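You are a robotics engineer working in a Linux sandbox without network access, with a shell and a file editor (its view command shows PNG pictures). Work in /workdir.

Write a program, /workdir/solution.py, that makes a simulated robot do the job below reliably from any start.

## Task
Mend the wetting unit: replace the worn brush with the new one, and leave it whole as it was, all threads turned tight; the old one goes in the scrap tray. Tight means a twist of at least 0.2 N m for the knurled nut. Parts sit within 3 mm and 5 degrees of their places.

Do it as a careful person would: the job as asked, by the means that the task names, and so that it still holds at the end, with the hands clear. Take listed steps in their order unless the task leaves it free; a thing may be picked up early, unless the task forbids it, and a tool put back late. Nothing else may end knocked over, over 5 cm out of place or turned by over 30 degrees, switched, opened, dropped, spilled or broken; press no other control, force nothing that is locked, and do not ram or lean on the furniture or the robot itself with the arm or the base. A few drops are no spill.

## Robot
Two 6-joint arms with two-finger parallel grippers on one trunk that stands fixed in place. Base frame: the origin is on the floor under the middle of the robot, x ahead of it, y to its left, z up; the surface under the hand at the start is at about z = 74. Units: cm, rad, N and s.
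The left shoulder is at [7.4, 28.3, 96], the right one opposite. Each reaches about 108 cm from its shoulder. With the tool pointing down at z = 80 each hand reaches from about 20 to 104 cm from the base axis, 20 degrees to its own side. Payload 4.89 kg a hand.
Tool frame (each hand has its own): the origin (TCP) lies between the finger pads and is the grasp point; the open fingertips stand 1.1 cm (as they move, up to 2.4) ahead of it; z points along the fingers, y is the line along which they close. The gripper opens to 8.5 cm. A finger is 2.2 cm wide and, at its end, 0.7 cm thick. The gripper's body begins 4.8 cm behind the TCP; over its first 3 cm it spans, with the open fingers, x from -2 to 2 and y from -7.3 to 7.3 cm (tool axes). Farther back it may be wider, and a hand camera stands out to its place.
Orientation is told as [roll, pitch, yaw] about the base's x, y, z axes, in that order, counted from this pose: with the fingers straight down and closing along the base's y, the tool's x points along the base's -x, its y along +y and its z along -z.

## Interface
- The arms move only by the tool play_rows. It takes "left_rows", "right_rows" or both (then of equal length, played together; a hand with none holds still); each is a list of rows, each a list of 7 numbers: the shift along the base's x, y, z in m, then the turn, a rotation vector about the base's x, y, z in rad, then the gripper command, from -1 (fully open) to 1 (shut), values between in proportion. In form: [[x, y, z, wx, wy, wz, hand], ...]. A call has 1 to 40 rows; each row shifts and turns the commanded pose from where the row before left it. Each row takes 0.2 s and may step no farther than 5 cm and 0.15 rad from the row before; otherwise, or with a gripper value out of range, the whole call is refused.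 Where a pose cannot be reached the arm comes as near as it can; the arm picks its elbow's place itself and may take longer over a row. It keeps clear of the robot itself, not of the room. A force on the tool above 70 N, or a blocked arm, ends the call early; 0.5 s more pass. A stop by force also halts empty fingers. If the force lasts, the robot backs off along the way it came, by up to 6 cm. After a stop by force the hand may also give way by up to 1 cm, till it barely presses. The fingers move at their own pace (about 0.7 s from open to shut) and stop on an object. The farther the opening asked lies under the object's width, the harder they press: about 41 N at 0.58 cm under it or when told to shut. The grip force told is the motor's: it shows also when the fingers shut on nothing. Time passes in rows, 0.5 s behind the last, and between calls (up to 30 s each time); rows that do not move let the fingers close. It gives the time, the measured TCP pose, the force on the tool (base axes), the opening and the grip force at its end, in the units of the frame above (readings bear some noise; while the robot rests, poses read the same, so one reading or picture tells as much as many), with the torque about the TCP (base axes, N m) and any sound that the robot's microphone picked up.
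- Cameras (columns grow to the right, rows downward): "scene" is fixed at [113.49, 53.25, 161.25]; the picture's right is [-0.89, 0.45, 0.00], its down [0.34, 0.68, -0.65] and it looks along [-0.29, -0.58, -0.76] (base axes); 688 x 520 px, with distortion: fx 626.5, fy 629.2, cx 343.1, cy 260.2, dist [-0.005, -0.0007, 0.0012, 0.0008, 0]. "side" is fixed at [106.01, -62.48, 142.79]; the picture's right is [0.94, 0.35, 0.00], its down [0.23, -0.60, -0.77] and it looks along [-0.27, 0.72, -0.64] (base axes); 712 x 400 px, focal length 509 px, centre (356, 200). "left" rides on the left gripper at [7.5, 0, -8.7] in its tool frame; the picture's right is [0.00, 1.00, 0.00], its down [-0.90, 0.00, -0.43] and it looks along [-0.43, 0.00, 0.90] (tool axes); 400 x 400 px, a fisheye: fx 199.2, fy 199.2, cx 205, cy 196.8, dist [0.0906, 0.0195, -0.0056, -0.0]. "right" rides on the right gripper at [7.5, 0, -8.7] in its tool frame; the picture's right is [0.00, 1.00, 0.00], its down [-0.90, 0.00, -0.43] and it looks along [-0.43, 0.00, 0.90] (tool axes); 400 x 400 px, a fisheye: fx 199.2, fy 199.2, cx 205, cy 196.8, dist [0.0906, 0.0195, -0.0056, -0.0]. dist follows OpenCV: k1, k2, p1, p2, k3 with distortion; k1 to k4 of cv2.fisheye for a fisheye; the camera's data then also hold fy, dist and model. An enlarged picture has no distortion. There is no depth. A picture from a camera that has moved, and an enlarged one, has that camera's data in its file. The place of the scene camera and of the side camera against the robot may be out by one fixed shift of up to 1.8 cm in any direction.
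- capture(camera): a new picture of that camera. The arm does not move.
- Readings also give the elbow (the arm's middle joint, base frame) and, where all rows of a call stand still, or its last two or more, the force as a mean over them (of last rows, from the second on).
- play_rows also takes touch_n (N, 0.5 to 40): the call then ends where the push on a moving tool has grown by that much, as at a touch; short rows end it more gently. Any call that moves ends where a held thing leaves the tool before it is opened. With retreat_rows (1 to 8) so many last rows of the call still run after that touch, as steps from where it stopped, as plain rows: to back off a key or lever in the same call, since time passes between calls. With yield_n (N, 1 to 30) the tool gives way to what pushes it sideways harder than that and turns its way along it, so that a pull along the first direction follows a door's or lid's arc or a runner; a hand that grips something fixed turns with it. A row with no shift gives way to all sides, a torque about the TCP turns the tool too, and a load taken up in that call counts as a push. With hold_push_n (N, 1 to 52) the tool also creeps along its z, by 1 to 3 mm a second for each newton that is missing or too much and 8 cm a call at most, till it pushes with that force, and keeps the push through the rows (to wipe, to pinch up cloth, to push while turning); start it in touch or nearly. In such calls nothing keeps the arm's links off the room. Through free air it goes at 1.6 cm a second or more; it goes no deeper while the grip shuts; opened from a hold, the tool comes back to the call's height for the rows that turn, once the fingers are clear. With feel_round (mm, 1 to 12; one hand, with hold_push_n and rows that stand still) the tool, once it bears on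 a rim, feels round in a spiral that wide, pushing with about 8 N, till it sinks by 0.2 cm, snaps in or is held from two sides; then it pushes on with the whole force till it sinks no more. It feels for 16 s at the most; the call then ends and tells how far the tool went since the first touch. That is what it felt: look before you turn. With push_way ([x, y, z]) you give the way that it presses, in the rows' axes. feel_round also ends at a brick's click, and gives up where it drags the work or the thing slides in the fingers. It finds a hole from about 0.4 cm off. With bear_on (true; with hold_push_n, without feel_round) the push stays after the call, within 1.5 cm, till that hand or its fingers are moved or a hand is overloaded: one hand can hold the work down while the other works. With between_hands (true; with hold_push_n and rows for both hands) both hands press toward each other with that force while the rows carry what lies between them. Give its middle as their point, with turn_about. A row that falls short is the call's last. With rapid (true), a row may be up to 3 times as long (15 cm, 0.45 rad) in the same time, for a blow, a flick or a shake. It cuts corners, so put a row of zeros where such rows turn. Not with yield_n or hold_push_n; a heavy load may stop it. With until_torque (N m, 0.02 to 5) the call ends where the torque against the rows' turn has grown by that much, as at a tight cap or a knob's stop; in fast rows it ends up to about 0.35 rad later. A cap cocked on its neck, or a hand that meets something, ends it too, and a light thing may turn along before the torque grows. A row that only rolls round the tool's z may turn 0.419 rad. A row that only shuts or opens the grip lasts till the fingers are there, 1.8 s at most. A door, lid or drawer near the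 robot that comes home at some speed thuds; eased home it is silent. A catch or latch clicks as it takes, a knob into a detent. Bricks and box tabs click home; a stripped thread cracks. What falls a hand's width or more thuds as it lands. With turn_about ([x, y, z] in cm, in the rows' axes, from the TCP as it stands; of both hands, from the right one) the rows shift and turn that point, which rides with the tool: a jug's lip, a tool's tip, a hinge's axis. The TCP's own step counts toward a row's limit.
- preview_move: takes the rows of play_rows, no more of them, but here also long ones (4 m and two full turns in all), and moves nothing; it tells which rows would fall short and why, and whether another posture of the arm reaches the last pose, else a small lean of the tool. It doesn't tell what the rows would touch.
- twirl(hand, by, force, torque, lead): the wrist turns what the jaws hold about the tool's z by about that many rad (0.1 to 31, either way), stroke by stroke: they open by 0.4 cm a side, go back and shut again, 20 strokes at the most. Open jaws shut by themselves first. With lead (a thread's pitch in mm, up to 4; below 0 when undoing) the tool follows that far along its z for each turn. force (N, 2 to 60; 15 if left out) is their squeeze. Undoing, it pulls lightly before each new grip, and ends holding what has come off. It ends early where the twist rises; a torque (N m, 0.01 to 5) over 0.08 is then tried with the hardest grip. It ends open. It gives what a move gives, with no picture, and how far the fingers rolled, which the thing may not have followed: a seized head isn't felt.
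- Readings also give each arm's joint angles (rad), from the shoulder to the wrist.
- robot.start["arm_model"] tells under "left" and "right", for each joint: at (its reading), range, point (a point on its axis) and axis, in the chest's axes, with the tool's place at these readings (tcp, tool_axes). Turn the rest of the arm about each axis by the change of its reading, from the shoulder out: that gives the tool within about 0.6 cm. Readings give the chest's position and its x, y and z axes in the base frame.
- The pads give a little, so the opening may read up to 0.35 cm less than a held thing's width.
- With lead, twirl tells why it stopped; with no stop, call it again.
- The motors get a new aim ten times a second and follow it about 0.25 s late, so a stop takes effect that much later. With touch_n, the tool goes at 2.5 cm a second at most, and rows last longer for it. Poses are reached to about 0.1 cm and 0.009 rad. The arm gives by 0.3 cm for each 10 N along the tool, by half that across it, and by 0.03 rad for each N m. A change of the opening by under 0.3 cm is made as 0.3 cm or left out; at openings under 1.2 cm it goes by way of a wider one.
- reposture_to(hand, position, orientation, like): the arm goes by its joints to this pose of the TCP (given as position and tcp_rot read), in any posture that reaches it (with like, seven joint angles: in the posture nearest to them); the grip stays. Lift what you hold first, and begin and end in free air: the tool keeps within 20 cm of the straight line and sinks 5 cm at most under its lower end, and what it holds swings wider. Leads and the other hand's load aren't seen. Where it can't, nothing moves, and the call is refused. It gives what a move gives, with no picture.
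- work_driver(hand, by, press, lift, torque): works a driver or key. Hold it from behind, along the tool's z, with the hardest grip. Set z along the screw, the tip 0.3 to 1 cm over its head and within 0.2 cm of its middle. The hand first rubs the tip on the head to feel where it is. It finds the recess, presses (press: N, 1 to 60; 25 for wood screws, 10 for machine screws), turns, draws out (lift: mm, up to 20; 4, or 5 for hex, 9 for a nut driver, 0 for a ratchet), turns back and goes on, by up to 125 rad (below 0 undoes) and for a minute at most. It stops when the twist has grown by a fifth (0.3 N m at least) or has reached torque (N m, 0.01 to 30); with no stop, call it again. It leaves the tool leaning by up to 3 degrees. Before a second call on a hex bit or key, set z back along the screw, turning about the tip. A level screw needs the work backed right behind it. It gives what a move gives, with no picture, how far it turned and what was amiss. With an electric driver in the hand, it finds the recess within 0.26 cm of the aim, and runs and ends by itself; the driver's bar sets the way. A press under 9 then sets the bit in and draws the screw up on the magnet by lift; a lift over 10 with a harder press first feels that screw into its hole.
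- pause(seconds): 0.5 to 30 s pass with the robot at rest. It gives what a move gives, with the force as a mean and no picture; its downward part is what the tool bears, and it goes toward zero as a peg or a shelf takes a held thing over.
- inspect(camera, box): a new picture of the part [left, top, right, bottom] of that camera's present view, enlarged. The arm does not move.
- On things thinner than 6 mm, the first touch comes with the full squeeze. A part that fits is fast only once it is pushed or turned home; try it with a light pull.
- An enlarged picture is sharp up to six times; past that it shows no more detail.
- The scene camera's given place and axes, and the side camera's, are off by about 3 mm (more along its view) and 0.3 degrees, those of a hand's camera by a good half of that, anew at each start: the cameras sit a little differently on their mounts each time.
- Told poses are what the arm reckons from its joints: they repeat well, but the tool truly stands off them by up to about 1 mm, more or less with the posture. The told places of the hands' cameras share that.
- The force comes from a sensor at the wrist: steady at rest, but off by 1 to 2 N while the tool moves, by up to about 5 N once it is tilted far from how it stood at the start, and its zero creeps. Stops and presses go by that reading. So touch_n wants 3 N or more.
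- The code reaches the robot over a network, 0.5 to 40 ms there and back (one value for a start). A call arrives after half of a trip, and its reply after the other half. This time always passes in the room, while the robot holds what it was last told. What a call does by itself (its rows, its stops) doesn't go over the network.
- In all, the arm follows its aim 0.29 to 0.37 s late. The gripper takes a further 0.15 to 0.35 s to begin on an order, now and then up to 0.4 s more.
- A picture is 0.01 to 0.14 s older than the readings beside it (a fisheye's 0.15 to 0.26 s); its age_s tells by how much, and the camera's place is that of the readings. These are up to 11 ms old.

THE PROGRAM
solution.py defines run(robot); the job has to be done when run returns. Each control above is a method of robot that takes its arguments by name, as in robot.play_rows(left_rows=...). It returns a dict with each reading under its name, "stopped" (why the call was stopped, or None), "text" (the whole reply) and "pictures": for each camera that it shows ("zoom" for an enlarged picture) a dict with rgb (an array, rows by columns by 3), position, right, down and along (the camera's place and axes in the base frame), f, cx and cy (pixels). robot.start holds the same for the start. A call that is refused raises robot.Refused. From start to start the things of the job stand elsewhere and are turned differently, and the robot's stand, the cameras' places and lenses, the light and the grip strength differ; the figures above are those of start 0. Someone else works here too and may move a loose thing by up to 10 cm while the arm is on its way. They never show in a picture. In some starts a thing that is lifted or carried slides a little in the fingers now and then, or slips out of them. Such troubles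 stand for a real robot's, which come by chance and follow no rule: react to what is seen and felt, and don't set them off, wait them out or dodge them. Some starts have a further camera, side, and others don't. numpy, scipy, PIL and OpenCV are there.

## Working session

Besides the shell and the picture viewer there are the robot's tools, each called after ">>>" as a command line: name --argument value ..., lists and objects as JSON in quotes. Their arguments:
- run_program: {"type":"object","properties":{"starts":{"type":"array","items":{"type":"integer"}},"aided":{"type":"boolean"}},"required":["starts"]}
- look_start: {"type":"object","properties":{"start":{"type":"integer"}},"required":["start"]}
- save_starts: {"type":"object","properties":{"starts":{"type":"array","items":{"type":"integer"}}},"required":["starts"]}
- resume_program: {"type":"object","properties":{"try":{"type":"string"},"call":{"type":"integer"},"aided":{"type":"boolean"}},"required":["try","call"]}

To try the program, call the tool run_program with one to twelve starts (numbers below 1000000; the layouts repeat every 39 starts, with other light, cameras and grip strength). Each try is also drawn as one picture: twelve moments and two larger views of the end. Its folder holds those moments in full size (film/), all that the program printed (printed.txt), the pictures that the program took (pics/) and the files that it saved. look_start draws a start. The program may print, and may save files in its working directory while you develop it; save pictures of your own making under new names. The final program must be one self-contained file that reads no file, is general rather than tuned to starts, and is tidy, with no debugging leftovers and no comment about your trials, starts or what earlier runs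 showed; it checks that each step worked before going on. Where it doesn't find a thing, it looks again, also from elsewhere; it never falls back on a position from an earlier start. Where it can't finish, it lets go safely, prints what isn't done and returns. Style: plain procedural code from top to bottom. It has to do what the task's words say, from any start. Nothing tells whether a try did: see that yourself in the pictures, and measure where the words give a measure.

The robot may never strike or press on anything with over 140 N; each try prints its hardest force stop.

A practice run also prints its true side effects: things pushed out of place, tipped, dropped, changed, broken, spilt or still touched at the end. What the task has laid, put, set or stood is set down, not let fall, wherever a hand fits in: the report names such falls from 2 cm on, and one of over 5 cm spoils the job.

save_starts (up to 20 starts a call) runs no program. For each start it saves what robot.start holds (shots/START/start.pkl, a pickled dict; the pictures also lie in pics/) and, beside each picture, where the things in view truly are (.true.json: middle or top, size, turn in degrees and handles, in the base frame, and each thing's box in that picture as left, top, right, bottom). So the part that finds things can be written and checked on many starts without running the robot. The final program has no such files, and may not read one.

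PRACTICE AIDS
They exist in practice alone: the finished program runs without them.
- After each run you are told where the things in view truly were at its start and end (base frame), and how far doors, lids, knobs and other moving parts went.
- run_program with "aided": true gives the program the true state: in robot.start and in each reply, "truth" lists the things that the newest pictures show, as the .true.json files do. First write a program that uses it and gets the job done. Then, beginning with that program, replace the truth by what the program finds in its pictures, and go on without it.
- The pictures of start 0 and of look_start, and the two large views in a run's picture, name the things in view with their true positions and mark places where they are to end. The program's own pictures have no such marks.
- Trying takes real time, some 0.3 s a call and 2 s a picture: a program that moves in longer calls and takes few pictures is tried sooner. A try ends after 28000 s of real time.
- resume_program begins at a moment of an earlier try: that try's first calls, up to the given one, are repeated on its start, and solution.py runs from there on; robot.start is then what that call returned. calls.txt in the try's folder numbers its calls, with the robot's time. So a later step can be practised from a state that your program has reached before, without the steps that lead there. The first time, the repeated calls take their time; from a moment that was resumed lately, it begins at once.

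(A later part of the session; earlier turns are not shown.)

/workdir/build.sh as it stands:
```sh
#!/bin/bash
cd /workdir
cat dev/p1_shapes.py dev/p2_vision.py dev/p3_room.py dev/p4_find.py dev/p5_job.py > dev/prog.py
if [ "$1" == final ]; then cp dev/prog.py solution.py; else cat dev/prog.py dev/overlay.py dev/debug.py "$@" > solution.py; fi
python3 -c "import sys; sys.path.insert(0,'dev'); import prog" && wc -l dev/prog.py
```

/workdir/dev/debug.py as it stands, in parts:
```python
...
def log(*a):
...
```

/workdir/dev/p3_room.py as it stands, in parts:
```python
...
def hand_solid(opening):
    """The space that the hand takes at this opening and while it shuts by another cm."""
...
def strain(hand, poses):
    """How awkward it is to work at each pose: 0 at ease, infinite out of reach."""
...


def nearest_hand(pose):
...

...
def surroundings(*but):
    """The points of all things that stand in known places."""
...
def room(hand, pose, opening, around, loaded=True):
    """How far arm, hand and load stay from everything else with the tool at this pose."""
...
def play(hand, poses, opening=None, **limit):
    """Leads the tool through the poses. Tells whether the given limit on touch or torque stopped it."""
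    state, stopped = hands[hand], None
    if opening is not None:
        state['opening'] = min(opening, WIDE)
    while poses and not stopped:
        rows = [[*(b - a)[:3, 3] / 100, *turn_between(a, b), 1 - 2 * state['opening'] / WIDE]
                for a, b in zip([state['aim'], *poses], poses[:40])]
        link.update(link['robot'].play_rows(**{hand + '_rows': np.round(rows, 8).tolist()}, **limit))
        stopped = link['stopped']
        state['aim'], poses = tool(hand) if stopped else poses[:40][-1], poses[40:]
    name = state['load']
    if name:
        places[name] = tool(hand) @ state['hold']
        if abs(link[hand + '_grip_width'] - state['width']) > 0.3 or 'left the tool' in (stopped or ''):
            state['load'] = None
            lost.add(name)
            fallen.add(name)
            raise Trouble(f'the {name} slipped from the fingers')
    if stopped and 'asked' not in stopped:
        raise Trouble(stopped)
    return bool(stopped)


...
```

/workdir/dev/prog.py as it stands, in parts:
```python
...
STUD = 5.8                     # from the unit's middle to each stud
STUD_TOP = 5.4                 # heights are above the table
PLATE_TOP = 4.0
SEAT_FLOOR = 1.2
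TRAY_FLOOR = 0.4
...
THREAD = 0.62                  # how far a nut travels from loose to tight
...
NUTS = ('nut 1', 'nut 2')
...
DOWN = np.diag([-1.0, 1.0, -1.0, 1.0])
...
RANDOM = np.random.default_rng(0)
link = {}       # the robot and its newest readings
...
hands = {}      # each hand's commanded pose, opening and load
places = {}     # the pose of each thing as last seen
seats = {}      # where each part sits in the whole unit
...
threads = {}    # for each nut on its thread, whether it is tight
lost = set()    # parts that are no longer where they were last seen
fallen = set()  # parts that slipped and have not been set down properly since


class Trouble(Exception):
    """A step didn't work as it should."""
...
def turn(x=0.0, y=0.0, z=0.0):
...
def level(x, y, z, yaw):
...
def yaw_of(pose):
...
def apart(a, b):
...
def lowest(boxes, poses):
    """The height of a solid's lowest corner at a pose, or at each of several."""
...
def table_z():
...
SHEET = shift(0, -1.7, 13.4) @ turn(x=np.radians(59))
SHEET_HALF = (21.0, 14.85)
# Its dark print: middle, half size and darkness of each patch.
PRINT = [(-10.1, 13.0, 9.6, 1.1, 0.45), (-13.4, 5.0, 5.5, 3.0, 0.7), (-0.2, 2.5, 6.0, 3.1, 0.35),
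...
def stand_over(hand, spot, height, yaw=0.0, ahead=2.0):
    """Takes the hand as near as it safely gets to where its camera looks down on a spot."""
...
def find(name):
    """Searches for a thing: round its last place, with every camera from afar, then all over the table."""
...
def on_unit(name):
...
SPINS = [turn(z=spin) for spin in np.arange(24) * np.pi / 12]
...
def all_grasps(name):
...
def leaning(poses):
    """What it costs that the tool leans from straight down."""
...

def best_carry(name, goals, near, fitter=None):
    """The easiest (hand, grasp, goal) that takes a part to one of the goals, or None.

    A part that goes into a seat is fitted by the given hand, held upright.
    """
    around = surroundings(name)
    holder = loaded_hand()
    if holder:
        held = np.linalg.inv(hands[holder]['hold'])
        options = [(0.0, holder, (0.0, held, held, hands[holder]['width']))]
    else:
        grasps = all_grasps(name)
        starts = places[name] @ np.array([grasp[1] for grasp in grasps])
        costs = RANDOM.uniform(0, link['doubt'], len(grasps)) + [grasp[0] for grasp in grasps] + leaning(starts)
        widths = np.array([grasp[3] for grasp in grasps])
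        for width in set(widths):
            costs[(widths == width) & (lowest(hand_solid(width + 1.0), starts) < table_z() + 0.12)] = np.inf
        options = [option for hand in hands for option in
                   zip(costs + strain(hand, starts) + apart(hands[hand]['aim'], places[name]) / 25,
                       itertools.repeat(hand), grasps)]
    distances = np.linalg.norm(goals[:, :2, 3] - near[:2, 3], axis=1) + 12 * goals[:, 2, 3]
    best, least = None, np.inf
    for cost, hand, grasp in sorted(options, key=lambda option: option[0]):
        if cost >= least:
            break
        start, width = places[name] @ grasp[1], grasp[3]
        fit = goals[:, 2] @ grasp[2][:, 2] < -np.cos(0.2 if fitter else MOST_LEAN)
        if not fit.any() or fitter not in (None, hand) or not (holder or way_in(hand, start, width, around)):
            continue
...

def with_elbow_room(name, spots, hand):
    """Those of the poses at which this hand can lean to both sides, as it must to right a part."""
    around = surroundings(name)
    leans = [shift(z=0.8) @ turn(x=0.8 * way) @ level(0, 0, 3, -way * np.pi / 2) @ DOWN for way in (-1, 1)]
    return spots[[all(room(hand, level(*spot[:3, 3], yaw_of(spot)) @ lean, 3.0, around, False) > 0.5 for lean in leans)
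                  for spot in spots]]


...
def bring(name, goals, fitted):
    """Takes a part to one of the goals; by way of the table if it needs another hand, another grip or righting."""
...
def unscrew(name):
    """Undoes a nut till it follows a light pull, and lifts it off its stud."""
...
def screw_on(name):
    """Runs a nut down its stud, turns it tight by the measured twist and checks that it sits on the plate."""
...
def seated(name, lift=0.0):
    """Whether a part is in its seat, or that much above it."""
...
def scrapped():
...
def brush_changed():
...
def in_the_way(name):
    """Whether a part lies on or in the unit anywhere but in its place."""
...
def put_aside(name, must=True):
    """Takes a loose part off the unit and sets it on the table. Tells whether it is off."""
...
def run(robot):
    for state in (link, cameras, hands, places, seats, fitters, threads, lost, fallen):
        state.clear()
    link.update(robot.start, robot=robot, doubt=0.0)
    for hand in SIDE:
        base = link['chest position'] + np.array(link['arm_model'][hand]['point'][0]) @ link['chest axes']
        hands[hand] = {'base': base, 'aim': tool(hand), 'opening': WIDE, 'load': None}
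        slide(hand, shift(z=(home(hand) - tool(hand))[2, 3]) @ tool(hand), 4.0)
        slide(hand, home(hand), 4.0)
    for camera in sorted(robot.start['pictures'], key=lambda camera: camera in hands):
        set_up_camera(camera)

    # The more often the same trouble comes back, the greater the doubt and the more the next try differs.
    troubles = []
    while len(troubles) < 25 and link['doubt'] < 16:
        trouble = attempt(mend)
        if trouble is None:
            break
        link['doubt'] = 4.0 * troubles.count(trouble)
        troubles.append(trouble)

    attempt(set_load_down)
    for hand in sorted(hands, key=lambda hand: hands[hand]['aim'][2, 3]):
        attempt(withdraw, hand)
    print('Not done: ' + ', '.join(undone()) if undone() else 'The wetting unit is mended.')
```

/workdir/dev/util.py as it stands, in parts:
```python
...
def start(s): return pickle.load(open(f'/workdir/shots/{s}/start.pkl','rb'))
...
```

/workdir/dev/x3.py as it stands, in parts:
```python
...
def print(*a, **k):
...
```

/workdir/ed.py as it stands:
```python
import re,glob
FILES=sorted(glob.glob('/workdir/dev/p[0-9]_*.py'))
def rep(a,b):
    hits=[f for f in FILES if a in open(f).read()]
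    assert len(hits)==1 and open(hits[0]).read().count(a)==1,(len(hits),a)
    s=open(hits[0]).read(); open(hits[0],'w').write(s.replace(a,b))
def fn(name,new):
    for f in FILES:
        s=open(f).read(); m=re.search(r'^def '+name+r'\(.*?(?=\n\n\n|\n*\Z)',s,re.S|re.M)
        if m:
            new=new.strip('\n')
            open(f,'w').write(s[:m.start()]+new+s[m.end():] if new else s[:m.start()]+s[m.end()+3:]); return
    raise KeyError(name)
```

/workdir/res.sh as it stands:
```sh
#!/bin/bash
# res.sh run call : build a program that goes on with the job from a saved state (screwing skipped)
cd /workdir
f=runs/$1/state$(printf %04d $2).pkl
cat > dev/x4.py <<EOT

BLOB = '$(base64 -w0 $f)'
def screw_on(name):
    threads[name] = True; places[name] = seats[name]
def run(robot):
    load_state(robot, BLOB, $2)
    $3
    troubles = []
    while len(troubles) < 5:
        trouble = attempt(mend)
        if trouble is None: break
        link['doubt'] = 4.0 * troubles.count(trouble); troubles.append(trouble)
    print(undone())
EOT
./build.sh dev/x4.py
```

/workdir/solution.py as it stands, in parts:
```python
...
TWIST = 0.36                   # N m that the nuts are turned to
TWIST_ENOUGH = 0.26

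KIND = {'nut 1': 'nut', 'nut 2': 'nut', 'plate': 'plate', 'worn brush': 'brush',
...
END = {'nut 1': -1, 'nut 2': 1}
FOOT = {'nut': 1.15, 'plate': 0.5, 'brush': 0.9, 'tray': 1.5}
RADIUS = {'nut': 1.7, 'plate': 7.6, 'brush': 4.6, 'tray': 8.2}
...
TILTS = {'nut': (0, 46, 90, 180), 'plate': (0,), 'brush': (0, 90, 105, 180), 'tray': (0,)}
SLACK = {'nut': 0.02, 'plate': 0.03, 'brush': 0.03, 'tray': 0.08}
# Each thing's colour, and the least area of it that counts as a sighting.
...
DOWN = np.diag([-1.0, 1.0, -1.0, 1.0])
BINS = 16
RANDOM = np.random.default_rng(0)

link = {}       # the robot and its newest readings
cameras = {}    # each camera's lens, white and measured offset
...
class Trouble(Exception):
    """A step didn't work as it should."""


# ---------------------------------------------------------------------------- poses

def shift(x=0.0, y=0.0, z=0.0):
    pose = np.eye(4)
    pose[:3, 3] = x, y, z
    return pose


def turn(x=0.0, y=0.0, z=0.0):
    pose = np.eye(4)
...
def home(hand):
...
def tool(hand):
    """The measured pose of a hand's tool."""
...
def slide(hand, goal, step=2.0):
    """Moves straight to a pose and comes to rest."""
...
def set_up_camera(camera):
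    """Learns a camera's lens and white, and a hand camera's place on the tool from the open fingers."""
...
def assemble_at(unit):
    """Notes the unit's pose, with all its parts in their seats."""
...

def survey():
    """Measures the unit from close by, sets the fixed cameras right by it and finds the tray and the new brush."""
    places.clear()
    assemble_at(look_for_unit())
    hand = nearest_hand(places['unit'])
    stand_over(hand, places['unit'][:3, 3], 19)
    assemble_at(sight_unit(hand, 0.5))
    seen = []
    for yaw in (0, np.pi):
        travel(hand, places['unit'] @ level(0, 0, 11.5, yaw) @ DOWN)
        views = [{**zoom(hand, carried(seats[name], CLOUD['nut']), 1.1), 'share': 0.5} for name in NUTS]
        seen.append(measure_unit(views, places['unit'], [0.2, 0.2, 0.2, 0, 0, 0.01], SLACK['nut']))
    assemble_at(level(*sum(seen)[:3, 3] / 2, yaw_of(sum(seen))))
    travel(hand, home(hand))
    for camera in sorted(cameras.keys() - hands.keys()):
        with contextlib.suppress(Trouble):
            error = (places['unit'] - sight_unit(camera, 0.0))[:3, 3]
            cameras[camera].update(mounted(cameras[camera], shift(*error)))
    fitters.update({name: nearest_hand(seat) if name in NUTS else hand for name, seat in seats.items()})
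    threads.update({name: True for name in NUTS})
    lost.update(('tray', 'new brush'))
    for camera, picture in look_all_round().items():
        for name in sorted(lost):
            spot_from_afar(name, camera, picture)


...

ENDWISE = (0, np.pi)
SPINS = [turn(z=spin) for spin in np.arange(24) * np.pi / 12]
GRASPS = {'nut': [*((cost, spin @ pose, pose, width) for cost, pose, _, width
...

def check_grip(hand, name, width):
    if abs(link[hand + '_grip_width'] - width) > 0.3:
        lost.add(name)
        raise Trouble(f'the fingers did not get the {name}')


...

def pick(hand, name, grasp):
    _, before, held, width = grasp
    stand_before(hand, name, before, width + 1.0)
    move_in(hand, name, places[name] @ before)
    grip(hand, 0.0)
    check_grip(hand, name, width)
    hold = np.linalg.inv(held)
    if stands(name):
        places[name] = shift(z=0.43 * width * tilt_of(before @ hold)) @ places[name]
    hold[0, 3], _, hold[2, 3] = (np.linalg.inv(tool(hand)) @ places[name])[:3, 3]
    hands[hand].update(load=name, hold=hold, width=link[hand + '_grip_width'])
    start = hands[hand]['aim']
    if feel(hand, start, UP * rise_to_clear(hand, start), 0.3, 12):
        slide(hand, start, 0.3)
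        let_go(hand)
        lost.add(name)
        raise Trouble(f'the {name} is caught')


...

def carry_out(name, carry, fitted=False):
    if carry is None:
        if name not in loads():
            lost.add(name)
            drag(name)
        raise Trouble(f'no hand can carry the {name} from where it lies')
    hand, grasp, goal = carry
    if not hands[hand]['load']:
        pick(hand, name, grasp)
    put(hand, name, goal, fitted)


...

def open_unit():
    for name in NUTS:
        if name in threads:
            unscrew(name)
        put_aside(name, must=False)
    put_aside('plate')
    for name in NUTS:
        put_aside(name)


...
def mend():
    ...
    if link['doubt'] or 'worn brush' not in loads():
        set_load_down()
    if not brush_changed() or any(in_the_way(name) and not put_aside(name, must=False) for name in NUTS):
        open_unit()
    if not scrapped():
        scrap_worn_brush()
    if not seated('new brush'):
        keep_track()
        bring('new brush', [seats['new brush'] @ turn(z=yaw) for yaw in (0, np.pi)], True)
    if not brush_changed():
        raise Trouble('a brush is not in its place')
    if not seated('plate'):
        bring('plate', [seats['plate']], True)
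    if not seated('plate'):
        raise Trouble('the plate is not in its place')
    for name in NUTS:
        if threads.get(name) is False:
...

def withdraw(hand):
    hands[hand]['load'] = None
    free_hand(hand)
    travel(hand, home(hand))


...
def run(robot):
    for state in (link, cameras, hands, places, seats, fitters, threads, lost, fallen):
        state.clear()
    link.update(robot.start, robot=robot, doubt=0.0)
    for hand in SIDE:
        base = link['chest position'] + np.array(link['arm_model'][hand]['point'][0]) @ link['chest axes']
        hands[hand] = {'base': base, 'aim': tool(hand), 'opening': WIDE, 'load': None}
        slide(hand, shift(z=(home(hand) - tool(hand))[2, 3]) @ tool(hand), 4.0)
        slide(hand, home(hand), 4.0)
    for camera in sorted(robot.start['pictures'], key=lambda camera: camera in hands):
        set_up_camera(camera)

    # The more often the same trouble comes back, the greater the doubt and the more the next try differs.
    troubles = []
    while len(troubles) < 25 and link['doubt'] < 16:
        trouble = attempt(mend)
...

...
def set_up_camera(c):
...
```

>>> resume_program --try "028_start162" --call 249 --aided true

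```text
start 162: the program ran to its end; ended at 776 s after 56 calls; force stops 0; side effects: brush nut is still touched; picture: runs/029_start162/film.png
truly, at the start (base frame, cm): new brush middle [74.1, -26.7, 76.3], turned 100.0 degrees; clamp plate middle [79.0, -10.0, 77.5], turned 90.0 degrees; knurled nut middle [79.0, -15.8, 78.9], turned 90.0 degrees; knurled nut middle [79.0, -4.2, 78.9], turned 90.0 degrees; worn brush middle [79.0, -10.0, 77.5], turned 90.0 degrees; scrap tray top [77.7, 8.0, 74.4], turned 90.0 degrees; leaflet middle [56.0, 0.2, 87.3], turned 96.0 degrees; scrap tray middle [77.7, 8.0, 75.5], turned 90.0 degrees
truly, at the end (base frame, cm): new brush middle [79.1, -10.0, 77.5], turned 90.0 degrees; clamp plate middle [79.0, -9.9, 77.5], turned 90.0 degrees; knurled nut middle [79.0, -15.8, 79.5], turned -90.0 degrees; knurled nut middle [74.0, -25.2, 75.3], turned 150.0 degrees; worn brush middle [77.7, 8.1, 76.7], turned 89.0 degrees; scrap tray top [77.7, 8.0, 74.4], turned 90.0 degrees; leaflet middle [56.0, 0.2, 87.3], turned 96.0 degrees; scrap tray middle [77.7, 8.0, 75.5], turned 90.0 degrees
639 Trouble: the fingers met something on their way to the nut 2
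673 Trouble: the fingers met something on their way to the nut 2
708 Trouble: the fingers met something on their way to the nut 2
742 Trouble: the fingers met something on their way to the nut 2
776 Trouble: the fingers met something on their way to the nut 2
776 ['nut 2 tight']
```

```bash
cd /workdir && python3 sm.py runs/029_start162 | cut -c1-140; cat dev/t_plan.py | head -30
```

```text
== runs/029_start162
625 pick @249 right nut 2 (9.70 <0.00 1.64 0.85 y90.0 t130.0> 2.72)
639 PRINT Trouble: the fingers met something on their way to the nut 2
656 fit#19 nut 2 0.74 <74.14 -24.95 75.34 y149.5 t90.5> TRUE [74.0, -25.2, 75.3] y150.0 t90 lev 0.72 t90
656 pick @262 right nut 2 (9.70 <0.00 1.64 0.85 y90.0 t130.0> 2.72)
672 PRINT Trouble: the fingers met something on their way to the nut 2
690 fit#38 nut 2 0.70 <74.17 -24.99 75.35 y150.6 t90.6> TRUE [74.0, -25.2, 75.3] y150.0 t90 lev 0.69 t90
690 pick @275 right nut 2 (9.70 <0.00 1.64 0.85 y90.0 t130.0> 2.72)
707 PRINT Trouble: the fingers met something on their way to the nut 2
725 fit#57 nut 2 0.71 <74.20 -24.91 75.38 y-54.5 t85.1> TRUE [74.0, -25.2, 75.3] y150.0 t90 lev 0.70 t90
725 pick @288 right nut 2 (9.70 <0.00 1.64 0.85 y90.0 t130.0> 2.72)
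742 PRINT Trouble: the fingers met something on their way to the nut 2
759 fit#76 nut 2 0.71 <74.18 -24.89 75.37 y154.5 t85.6> TRUE [74.0, -25.2, 75.3] y150.0 t90 lev 0.69 t90
759 pick @301 right nut 2 (9.70 <0.00 1.64 0.85 y90.0 t130.0> 2.72)
776 PRINT Trouble: the fingers met something on their way to the nut 2
776 PRINT ['nut 2 tight']
import sys,time; sys.path.insert(0,'/workdir/dev')
from off import *
from multiprocessing import Pool
T=[0]; NOTES=[]
def play(hand, poses, opening=None, **limit):
    st=hands[hand]; st['aim']=poses[-1]; T[0]+=0.2*len(poses)+.5
    if opening is not None: st['opening']=opening; link[hand+'_grip_width']=st['width'] if st['load'] else opening
    if st['load']: places[st['load']]=st['aim']@st['hold']
P.play=play; P.tool=lambda hand: hands[hand]['aim']
def pick(hand,name,grasp):
    _,before,held,width=grasp
    travel(hand, places[name] @ before @ shift(z=-STAND_OFF), width+1)
    hands[hand].update(aim=places[name]@before,load=name,hold=np.linalg.inv(held),width=width); link[hand+'_grip_width']=width
    t=180-np.degrees(tilt_of(hands[hand]['aim']))
    if t>1 or grasp[0]>5: NOTES.append(f'{name[:5]}:{hand[0]}w{width}t{t:.0f}r{np.degrees(tilt_of(before@np.linalg.inv(held))):.0f}c{grasp[0]:.0f}')
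    play(hand,[shift(z=rise_to_clear(hand,hands[hand]['aim']))@hands[hand]['aim']])
def put(hand,name,goal,hops):
    end=goal@np.linalg.inv(hands[hand]['hold']); travel(hand,shift(z=rise_to_clear(hand,end))@end)
    hands[hand].update(load=None,aim=end@shift(z=-STAND_OFF)); places[name]=goal; link[hand+'_grip_width']+=1; N[0]+=1
def unscrew(name):
    hand=fitters[name]
    for y in (np.pi,0): 
        travel(hand,places[name]@turn(z=y)@NUT_GRASP@shift(z=-STAND_OFF),3.6)
    del threads[name]; places[name]=shift(z=2.3)@places[name]
    hands[hand].update(aim=places[name]@NUT_GRASP,load=name,hold=np.linalg.inv(NUT_GRASP),width=2.7); link[hand+'_grip_width']=2.7
def screw_on(name):
    travel(fitters[name],places[name]@NUT_GRASP@shift(z=-STAND_OFF),3.6); threads[name]=True; places[name]=seats[name]
N=[0]
P.pick,P.put,P.unscrew,P.screw_on=pick,put,unscrew,screw_on
P.keep_track=lambda:None; P.locate=lambda *a,**k:0
```

```bash
cd /workdir && cat > /tmp/e8.py <<'EOF'
import sys; sys.path.insert(0,'/workdir')
from ed import *
rep("""set down properly since
""", """set down properly since
bumps = []      # the grips on the way to which the hand has met something unforeseen
""")
rep("threads, lost, fallen):", "threads, lost, fallen, bumps):")
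rep("""        lost.add(name)
        raise Trouble(f'the fingers met something on their way to the {name}')
""", """        lost.add(name)
        bumps.append(pose)
        raise Trouble(f'the hand met something on its way to the {name}')
    bumps.clear()
""")
rep("""        grasps = all_grasps(name)
        starts = places[name] @ np.array([grasp[1] for grasp in grasps])
        costs = RANDOM.uniform(0, link['doubt'], len(grasps)) + [grasp[0] for grasp in grasps] + leaning(starts)
        widths = np.array([grasp[3] for grasp in grasps])
        for width in set(widths):
            costs[(widths == width) & (lowest(hand_solid(width + 1.0), starts) < table_z() + 0.12)] = np.inf
        options = [option for hand in hands for option in
                   zip(costs + strain(hand, starts) + apart(hands[hand]['aim'], places[name]) / 25,
                       itertools.repeat(hand), grasps)]
""", """        options = ways_to_pick(name)
""")
rep("def best_carry(", '''def ways_to_pick(name):
    """Each (cost, hand, grasp) for a part as it lies. A grip that has twice met something is ruled out."""
    grasps = all_grasps(name)
    starts = places[name] @ np.array([grasp[1] for grasp in grasps])
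    costs = RANDOM.uniform(0, link['doubt'], len(grasps)) + [grasp[0] for grasp in grasps] + leaning(starts)
    widths = np.array([grasp[3] for grasp in grasps])
    for width in set(widths):
        costs[(widths == width) & (lowest(hand_solid(width + 1.0), starts) < table_z() + 0.12)] = np.inf
    alike = np.abs(starts - np.reshape(bumps, (-1, 1, 4, 4))) < (0.3, 0.3, 0.3, 1.5)
    costs[alike.all((2, 3)).sum(0) > 1] = np.inf
    return [option for hand in hands for option in
            zip(costs + strain(hand, starts) + apart(hands[hand]['aim'], places[name]) / 25,
                itertools.repeat(hand), grasps)]


def best_carry(''')
fn('with_elbow_room', '''def with_elbow_room(name, spots, hand):
    """Those of the poses at which this hand can lean to both sides, as it must to right a part."""
    around = surroundings(name)
    leans = [turn(x=0.8 * way) @ level(0, 0, 3, -way * np.pi / 2) @ DOWN for way in (-1, 1)]
    pivots = [level(*spot[:2, 3], table_z() + 2.3, yaw_of(spot)) for spot in spots]
    return spots[[all(room(hand, pivot @ lean, 3.0, around, False) > 1.2 for lean in leans) for pivot in pivots]]
''')
EOF
python3 /tmp/e8.py; ./res.sh 028_start162 249
```

```text
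1532 dev/prog.py
```

>>> resume_program --try "028_start162" --call 249 --aided true

```text
start 162: the program ran to its end; ended at 845 s after 81 calls; force stops 0; side effects: none; picture: runs/030_start162/film.png
truly, at the start (base frame, cm): new brush middle [74.1, -26.7, 76.3], turned 100.0 degrees; clamp plate middle [79.0, -10.0, 77.5], turned 90.0 degrees; knurled nut middle [79.0, -15.8, 78.9], turned 90.0 degrees; knurled nut middle [79.0, -4.2, 78.9], turned 90.0 degrees; worn brush middle [79.0, -10.0, 77.5], turned 90.0 degrees; scrap tray top [77.7, 8.0, 74.4], turned 90.0 degrees; leaflet middle [56.0, 0.2, 87.3], turned 96.0 degrees; scrap tray middle [77.7, 8.0, 75.5], turned 90.0 degrees
truly, at the end (base frame, cm): new brush middle [79.1, -10.0, 77.5], turned 90.0 degrees; clamp plate middle [79.0, -9.9, 77.5], turned 90.0 degrees; knurled nut middle [79.0, -15.8, 79.5], turned -89.0 degrees; knurled nut middle [79.0, -4.2, 79.5], turned 136.0 degrees; worn brush middle [77.7, 8.1, 76.7], turned 89.0 degrees; scrap tray top [77.7, 8.0, 74.4], turned 90.0 degrees; scrap tray middle [77.7, 8.0, 75.5], turned 90.0 degrees; leaflet middle [56.0, 0.2, 87.3], turned 96.0 degrees
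639 Trouble: the hand met something on its way to the nut 2
675 Trouble: the hand met something on its way to the nut 2
844 []
```

```bash
cd /workdir && python3 sm.py runs/030_start162 | grep pick | cut -c1-140; timeout 570 python3 dev/t_plan.py "[(s,0) for s in range(20)]" | cut -c1-130
```

```text
625 pick @249 right nut 2 (9.70 <0.00 1.64 0.85 y90.0 t130.0> 2.72)
656 pick @262 right nut 2 (9.70 <0.00 1.64 0.85 y90.0 t130.0> 2.72)
692 pick @275 right nut 2 (5.48 <0.00 1.65 0.00 y-90.0 t90.0> 2.72)
753 pick @294 right nut 2 (6.05 <0.00 1.38 1.16 y90.0 t130.0> 2.72)
0,0 ok n8 cpu5 new b:rw3.0t10r0c3
1,0 ok n8 cpu9 worn :lw3.0t50r0c7
11,0 ok n9 cpu6 
12,0 ok n8 cpu5 new b:rw3.0t0r0c9
13,0 ok n8 cpu5 worn :lw3.0t10r0c3
14,0 ok n9 cpu6 new b:lw7.8t20r0c15 new b:rw3.0t10r0c3
18,0 ok n8 cpu5 worn :rw3.0t10r0c3
19,0 ok n8 cpu7 worn :lw3.0t10r0c3 new b:rw3.0t10r0c10
20
```

```bash
cd /workdir && sed -n '31,60p' dev/t_plan.py; timeout 570 python3 dev/t_plan.py "[(s,k) for s in range(20) for k in (1,2,3)]" | grep -v " ok n[89] " | cut -c1-170
```

```text
def one(job):
    s,k=job; setup(s); threads.update({n:True for n in NUTS}); NOTES.clear(); N[0]=0; T[0]=0
    r=np.random.default_rng(s*100+k)
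    if k:
        name=('new brush','new brush','tray')[k%3]
        for _ in range(100):
            a=r.uniform(0,6.3); d=r.uniform(5,10); p=shift(d*np.cos(a),d*np.sin(a))@places[name]@turn(z=r.uniform(-3,3) if name!='tray' else 0)
            if surroundings(name).query(carried(p,CLOUD[KIND[name]]))[0].min()>2 and p[0,3]<105: places[name]=p; break
    info=f"brush {fmt(places['new brush'])} tray {fmt(places['tray'])}"
    t=time.time()
    try: mend(); res='ok'
    except Trouble as e: res='FAIL '+str(e)+info
    return f'{s},{k} {res} n{N[0]} cpu{time.time()-t:.0f} '+' '.join(NOTES)
if __name__=='__main__':
    jobs=eval(sys.argv[1])
    with Pool(2) as p:
        out=list(p.imap(one,jobs))
    for o in out:
        if len(sys.argv)>2 or 'FAIL' in o or ':' in o or 'n8' not in o: print(o)
    print(len(out))
1,2 FAIL the worn brush cannot be brought to its placebrush <92.00 -34.10 74.90 y-102.0 t0.0> tray <103.76 -5.76 75.50 y95.0 t0.0> n9 cpu97 
19,3 FAIL no hand can carry the new brush from where it liesbrush <100.14 -15.44 74.90 y-63.0 t0.0> tray <86.70 19.80 75.50 y84.0 t0.0> n4 cpu11 worn :lw3.0t10r0c3
60
```

```bash
cd /workdir && sed -i "s/    t=time.time()\n    try/XX/; s/^    info=f/    link['doubt']=float(os.environ.get('DOUBT',0))\n    info=f/; s/^import sys,time;/import os,sys,time;/" dev/t_plan.py && DOUBT=8 timeout 570 python3 dev/t_plan.py "[(1,2),(19,3)]" | cut -c1-200; grep -h -B3 -A12 "is not where it should be" runs/02[0347]_start*/log.txt | grep -E "locate (new|worn|plate|nut|tray)|spot_from_near" | sed 's/  */ /g' | cut -d' ' -f3-9 | head -0; python3 - <<'EOF'
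import glob,re,numpy as np
# how the new brush was moved in the tries so far
for f in sorted(glob.glob('/workdir/runs/02[0347]_start*/log.txt')):
    P=[]
    for l in open(f):
        if re.search(r'DROP new|new brush slipped|put @\d+ \w+ new brush',l): break
        m=re.search(r'(level|locate) new brush (\S+) <(\S+) (\S+)',l)
        if m and float(m.group(2))>.5: P.append((float(m.group(3)),float(m.group(4))))
    if P and np.hypot(*np.subtract(P[0],P[-1]))>2: print(f[14:-8],P[0],np.subtract(P[-1],P[0]).round(1),end='; ')
EOF
```

```text
1,2 ok n9 cpu25 worn :lw3.0t30r0c7
19,3 ok n9 cpu6 worn :lw3.0t10r0c3 new b:rw7.8t30r0c18 plate:rw4.8t0r0c8
2
023_start82 (82.17, -15.48) [-3.  -4.5]; 023_start93 (74.65, -24.03) [ 0.2 -5.8]; 024_start129 (79.44, -2.96) [4.9 8.5]; 024_start133 (73.47, -14.61) [ 0.1 -7.4]; 027_start157 (92.07, -34.16) [-9.9  2.9]; 027_start162 (74.03, -27.11) [-8.1 -5.2]; 
```

```bash
cd /workdir && cat > /tmp/e9.py <<'EOF'
import sys; sys.path.insert(0,'/workdir')
from ed import *
fn('attempt','')
rep('''    """A step didn't work as it should."""
''','''    """A step didn't work as it should."""


def attempt(step, *arguments):
    """Runs a step. Gives what went wrong in it, or None."""
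    try:
        step(*arguments)
    except (Trouble, link['robot'].Refused) as trouble:
        print('Trouble:', trouble)
        return str(trouble)
    return None
''')
rep("ENDWISE = (0, np.pi)\n", "")
rep("BINS = 16\n", "ENDWISE = (0, np.pi)           # the two turns in which a long part looks the same\nBINS = 16                      # how many directions of edges are told apart\n")
rep("""        slide(hand, shift(z=(home(hand) - tool(hand))[2, 3]) @ tool(hand), 4.0)
        slide(hand, home(hand), 4.0)
    for camera in sorted(robot.start['pictures'], key=lambda camera: camera in hands):
        set_up_camera(camera)
""", "")
rep('''def survey():
''', '''def get_ready():
    """Takes both hands up and aside, and gets to know the cameras."""
    for hand in hands:
        slide(hand, shift(z=(home(hand) - tool(hand))[2, 3]) @ tool(hand), 4.0)
        slide(hand, home(hand), 4.0)
    for camera in sorted(link['robot'].start['pictures'], key=lambda camera: camera in hands):
        set_up_camera(camera)


def survey():
''')
rep("""    places.clear()
    assemble_at(look""", """    places.clear()
    get_ready()
    assemble_at(look""")
rep("turn(z=yaw) for yaw in (0, np.pi)], True)", "turn(z=yaw) for yaw in ENDWISE], True)")
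rep("    for yaw in (0, np.pi):\n        travel", "    for yaw in ENDWISE:\n        travel")
rep("TWIST_ENOUGH = 0.26\n", "TWIST_ENOUGH = 0.26            # the least that counts as tight if the fingers slip before that\n")
rep("FOOT = {'nut'", "# The height of each thing's origin when it stands, and how far it reaches out from there.\nFOOT = {'nut'")
rep("SLACK = {'nut'", "# How closely each thing's outline is expected to lie on the edges in a picture.\nSLACK = {'nut'")
rep("link = {}       # the robot and its newest readings", "link = {}       # the robot, its newest readings and the present doubt")
rep('''def pick(hand, name, grasp):
''', '''def pick(hand, name, grasp):
    """Grips a part, checks the width between the fingers and lifts it clear."""
''')
rep('''def carry_out(name, carry, fitted=False):
''', '''def carry_out(name, carry, fitted=False):
    """Does a planned carry. Where there is none, it tries to draw the part into the open for the next try."""
''')
rep('''def open_unit():
''', '''def open_unit():
    """Takes off the nuts, then the plate, then any nut that has fallen in under it."""
''')
rep('''def withdraw(hand):
''', '''def withdraw(hand):
    """Lets go safely of anything still held and takes the hand clear."""
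''')
rep('''def check_grip(hand, name, width):
''', '''def check_grip(hand, name, width):
    """Checks by their opening that the shut fingers have the part between them."""
''')
EOF
python3 /tmp/e9.py; ./build.sh final; python3 -m pyflakes solution.py 2>&1 | head; python3 -m pycodestyle --max-line-length=120 solution.py 2>&1 | head -5; awk 'length>120' solution.py; python3 - <<'EOF'
import re,ast
s=open('/workdir/solution.py').read()
names=[n.name for n in ast.parse(s).body if isinstance(n,ast.FunctionDef)]+re.findall(r'^([A-Z_]+) =',s,re.M)
print([n for n in names if len(re.findall(r'\b'+n+r'\b',s))<2])
EOF
sed -n '/^def mend/,$p' solution.py
```

```text
1545 dev/prog.py
python3.13: No module named pyflakes
python3.13: No module named pycodestyle
['run', 'STUD_TOP', 'SHEET_HALF']
def mend():
    """Does whatever is still to be done, in order."""
    for hand in hands:
        free_hand(hand)
    if 'tray' not in places.keys() | lost:
        survey()
    for name in sorted(lost):
        find(name)
    if link['doubt'] or 'worn brush' not in loads():
        set_load_down()
    if not brush_changed() or any(in_the_way(name) and not put_aside(name, must=False) for name in NUTS):
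        open_unit()
    if not scrapped():
        scrap_worn_brush()
    if not seated('new brush'):
        keep_track()
        bring('new brush', [seats['new brush'] @ turn(z=yaw) for yaw in ENDWISE], True)
    if not brush_changed():
        raise Trouble('a brush is not in its place')
    if not seated('plate'):
        bring('plate', [seats['plate']], True)
    if not seated('plate'):
        raise Trouble('the plate is not in its place')
    for name in NUTS:
        if threads.get(name) is False:
            unscrew(name)
        if name not in threads:
            if not seated(name, THREAD):
                bring(name, [seats[name] @ level(0, 0, THREAD, yaw) for yaw in np.arange(12) * np.pi / 6], True)
            screw_on(name)
    hand = nearest_hand(places['tray'])
    stand_over(hand, places['tray'][:3, 3], 16)
    for name in ('tray', 'worn brush'):
        if attempt(locate, hand, name, 0.35):
            find(name)
    if undone():
        raise Trouble('the last look shows something out of place')


def undone():
    """The steps that are not known to be done."""
    if not {'tray', 'new brush'} <= places.keys():
        return ['finding the unit, the tray and the new brush']
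    checks = {'the worn brush in the tray': scrapped(), 'the new brush in its seat': seated('new brush'),
              'the plate in its place': seated('plate'),
              **{f'{name} tight': threads.get(name) and seated(name) for name in NUTS}}
    return [step for step, done in checks.items() if not done]


def free_hand(hand):
    """After trouble: lowers whatever the fingers pinch till it touches, lets go and draws back."""
    state = hands[hand]
    if state['load']:
        return
    if state['opening'] == 0:
        grip(hand, 0.0)
        if link[hand + '_grip_width'] > 0.4:
            feel(hand, state['aim'], UP * (table_z() + 2.3 - state['aim'][2, 3]), 0.15, 3.5)
            grip(hand, link[hand + '_grip_width'] + 1.0)
    back = min(table_z() + 11.5 - state['aim'][2, 3], 8.0)
    if back > 0:
        slide(hand, state['aim'] @ shift(z=-back), 1.0)


def withdraw(hand):
    """Lets go safely of anything still held and takes the hand clear."""
    hands[hand]['load'] = None
    free_hand(hand)
    travel(hand, home(hand))


def run(robot):
    for state in (link, cameras, hands, places, seats, fitters, threads, lost, fallen, bumps):
        state.clear()
    link.update(robot.start, robot=robot, doubt=0.0)
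    for hand in SIDE:
        base = link['chest position'] + np.array(link['arm_model'][hand]['point'][0]) @ link['chest axes']
        hands[hand] = {'base': base, 'aim': tool(hand), 'opening': WIDE, 'load': None}

    # The more often the same trouble comes back, the greater the doubt and the more the next try differs.
    troubles = []
    while len(troubles) < 25 and link['doubt'] < 16:
        trouble = attempt(mend)
        if trouble is None:
            break
        link['doubt'] = 4.0 * troubles.count(trouble)
        troubles.append(trouble)

    attempt(set_load_down)
    for hand in sorted(hands, key=lambda hand: hands[hand]['aim'][2, 3]):
        attempt(withdraw, hand)
    print('Not done: ' + ', '.join(undone()) if undone() else 'The wetting unit is mended.')
```

```bash
cd /workdir && cat > /tmp/e10.py <<'EOF'
import sys; sys.path.insert(0,'/workdir')
from ed import *
rep("STUD_TOP = 5.4                 # heights are above the table\nPLATE_TOP = 4.0\n", "PLATE_TOP = 4.0                # heights are above the table\n")
rep("SHEET_HALF = (21.0, 14.85)\n", "")
rep("""    if not brush_changed() or any(in_the_way(name) and not put_aside(name, must=False) for name in NUTS):
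        open_unit()
""", """    if on_unit('worn brush') or not seated('new brush'):
        open_unit()
    for name in NUTS:
        if in_the_way(name) and not put_aside(name, must=False):
            open_unit()
""")
fn('brush_changed','')
rep("""    if not brush_changed():
        raise Trouble('a brush is not in its place')
    if not seated('plate'):
        bring('plate', [seats['plate']], True)
    if not seated('plate'):
        raise Trouble('the plate is not in its place')
    for name in NUTS:
        if threads.get(name) is False:
            unscrew(name)
        if name not in threads:
            if not seated(name, THREAD):
                bring(name, [seats[name] @ level(0, 0, THREAD, yaw) for yaw in np.arange(12) * np.pi / 6], True)
            screw_on(name)
    hand = nearest_hand(places['tray'])
    stand_over(hand, places['tray'][:3, 3], 16)
    for name in ('tray', 'worn brush'):
        if attempt(locate, hand, name, 0.35):
            find(name)
""", """    if not (scrapped() and seated('new brush')):
        raise Trouble('a brush is not in its place')
    close_unit()
    look_into_tray()
""")
rep("def mend():", '''def close_unit():
    """Puts the plate on and screws each nut tight. A nut that didn't get tight is taken off and begun anew."""
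    if not seated('plate'):
        bring('plate', [seats['plate']], True)
    if not seated('plate'):
        raise Trouble('the plate is not in its place')
    for name in NUTS:
        if threads.get(name) is False:
            unscrew(name)
        if name not in threads:
            if not seated(name, THREAD):
                bring(name, [seats[name] @ shift(z=THREAD) @ spin for spin in SPINS[::2]], True)
            if not seated(name, THREAD):
                raise Trouble(f'the {name} is not on its stud')
            screw_on(name)


def look_into_tray():
    hand = nearest_hand(places['tray'])
    stand_over(hand, places['tray'][:3, 3], 16)
    for name in ('tray', 'worn brush'):
        if attempt(locate, hand, name, 0.35):
            find(name)


def mend():''')
EOF
python3 /tmp/e10.py; ./build.sh; python3 - <<'EOF'
import glob,re,numpy as np
D=[]
for f in sorted(glob.glob('/workdir/runs/02[0347]_start*/log.txt')):
    on=False
    for l in open(f):
        if re.search(r'put @\d+ \w+ nut .* True',l): on=True
        elif 'Trouble' in l: on=False
        elif on and 'locate nut' in l:
            D.append(np.linalg.norm(np.array(re.search(r'd \[(.*?)\]',l).group(1).split(),float))); on=False
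print(len(D),np.sort(D)[-6:].round(2))
EOF
```

```text
1553 dev/prog.py
92 [0.08 0.08 0.09 0.09 0.13 0.14]
```

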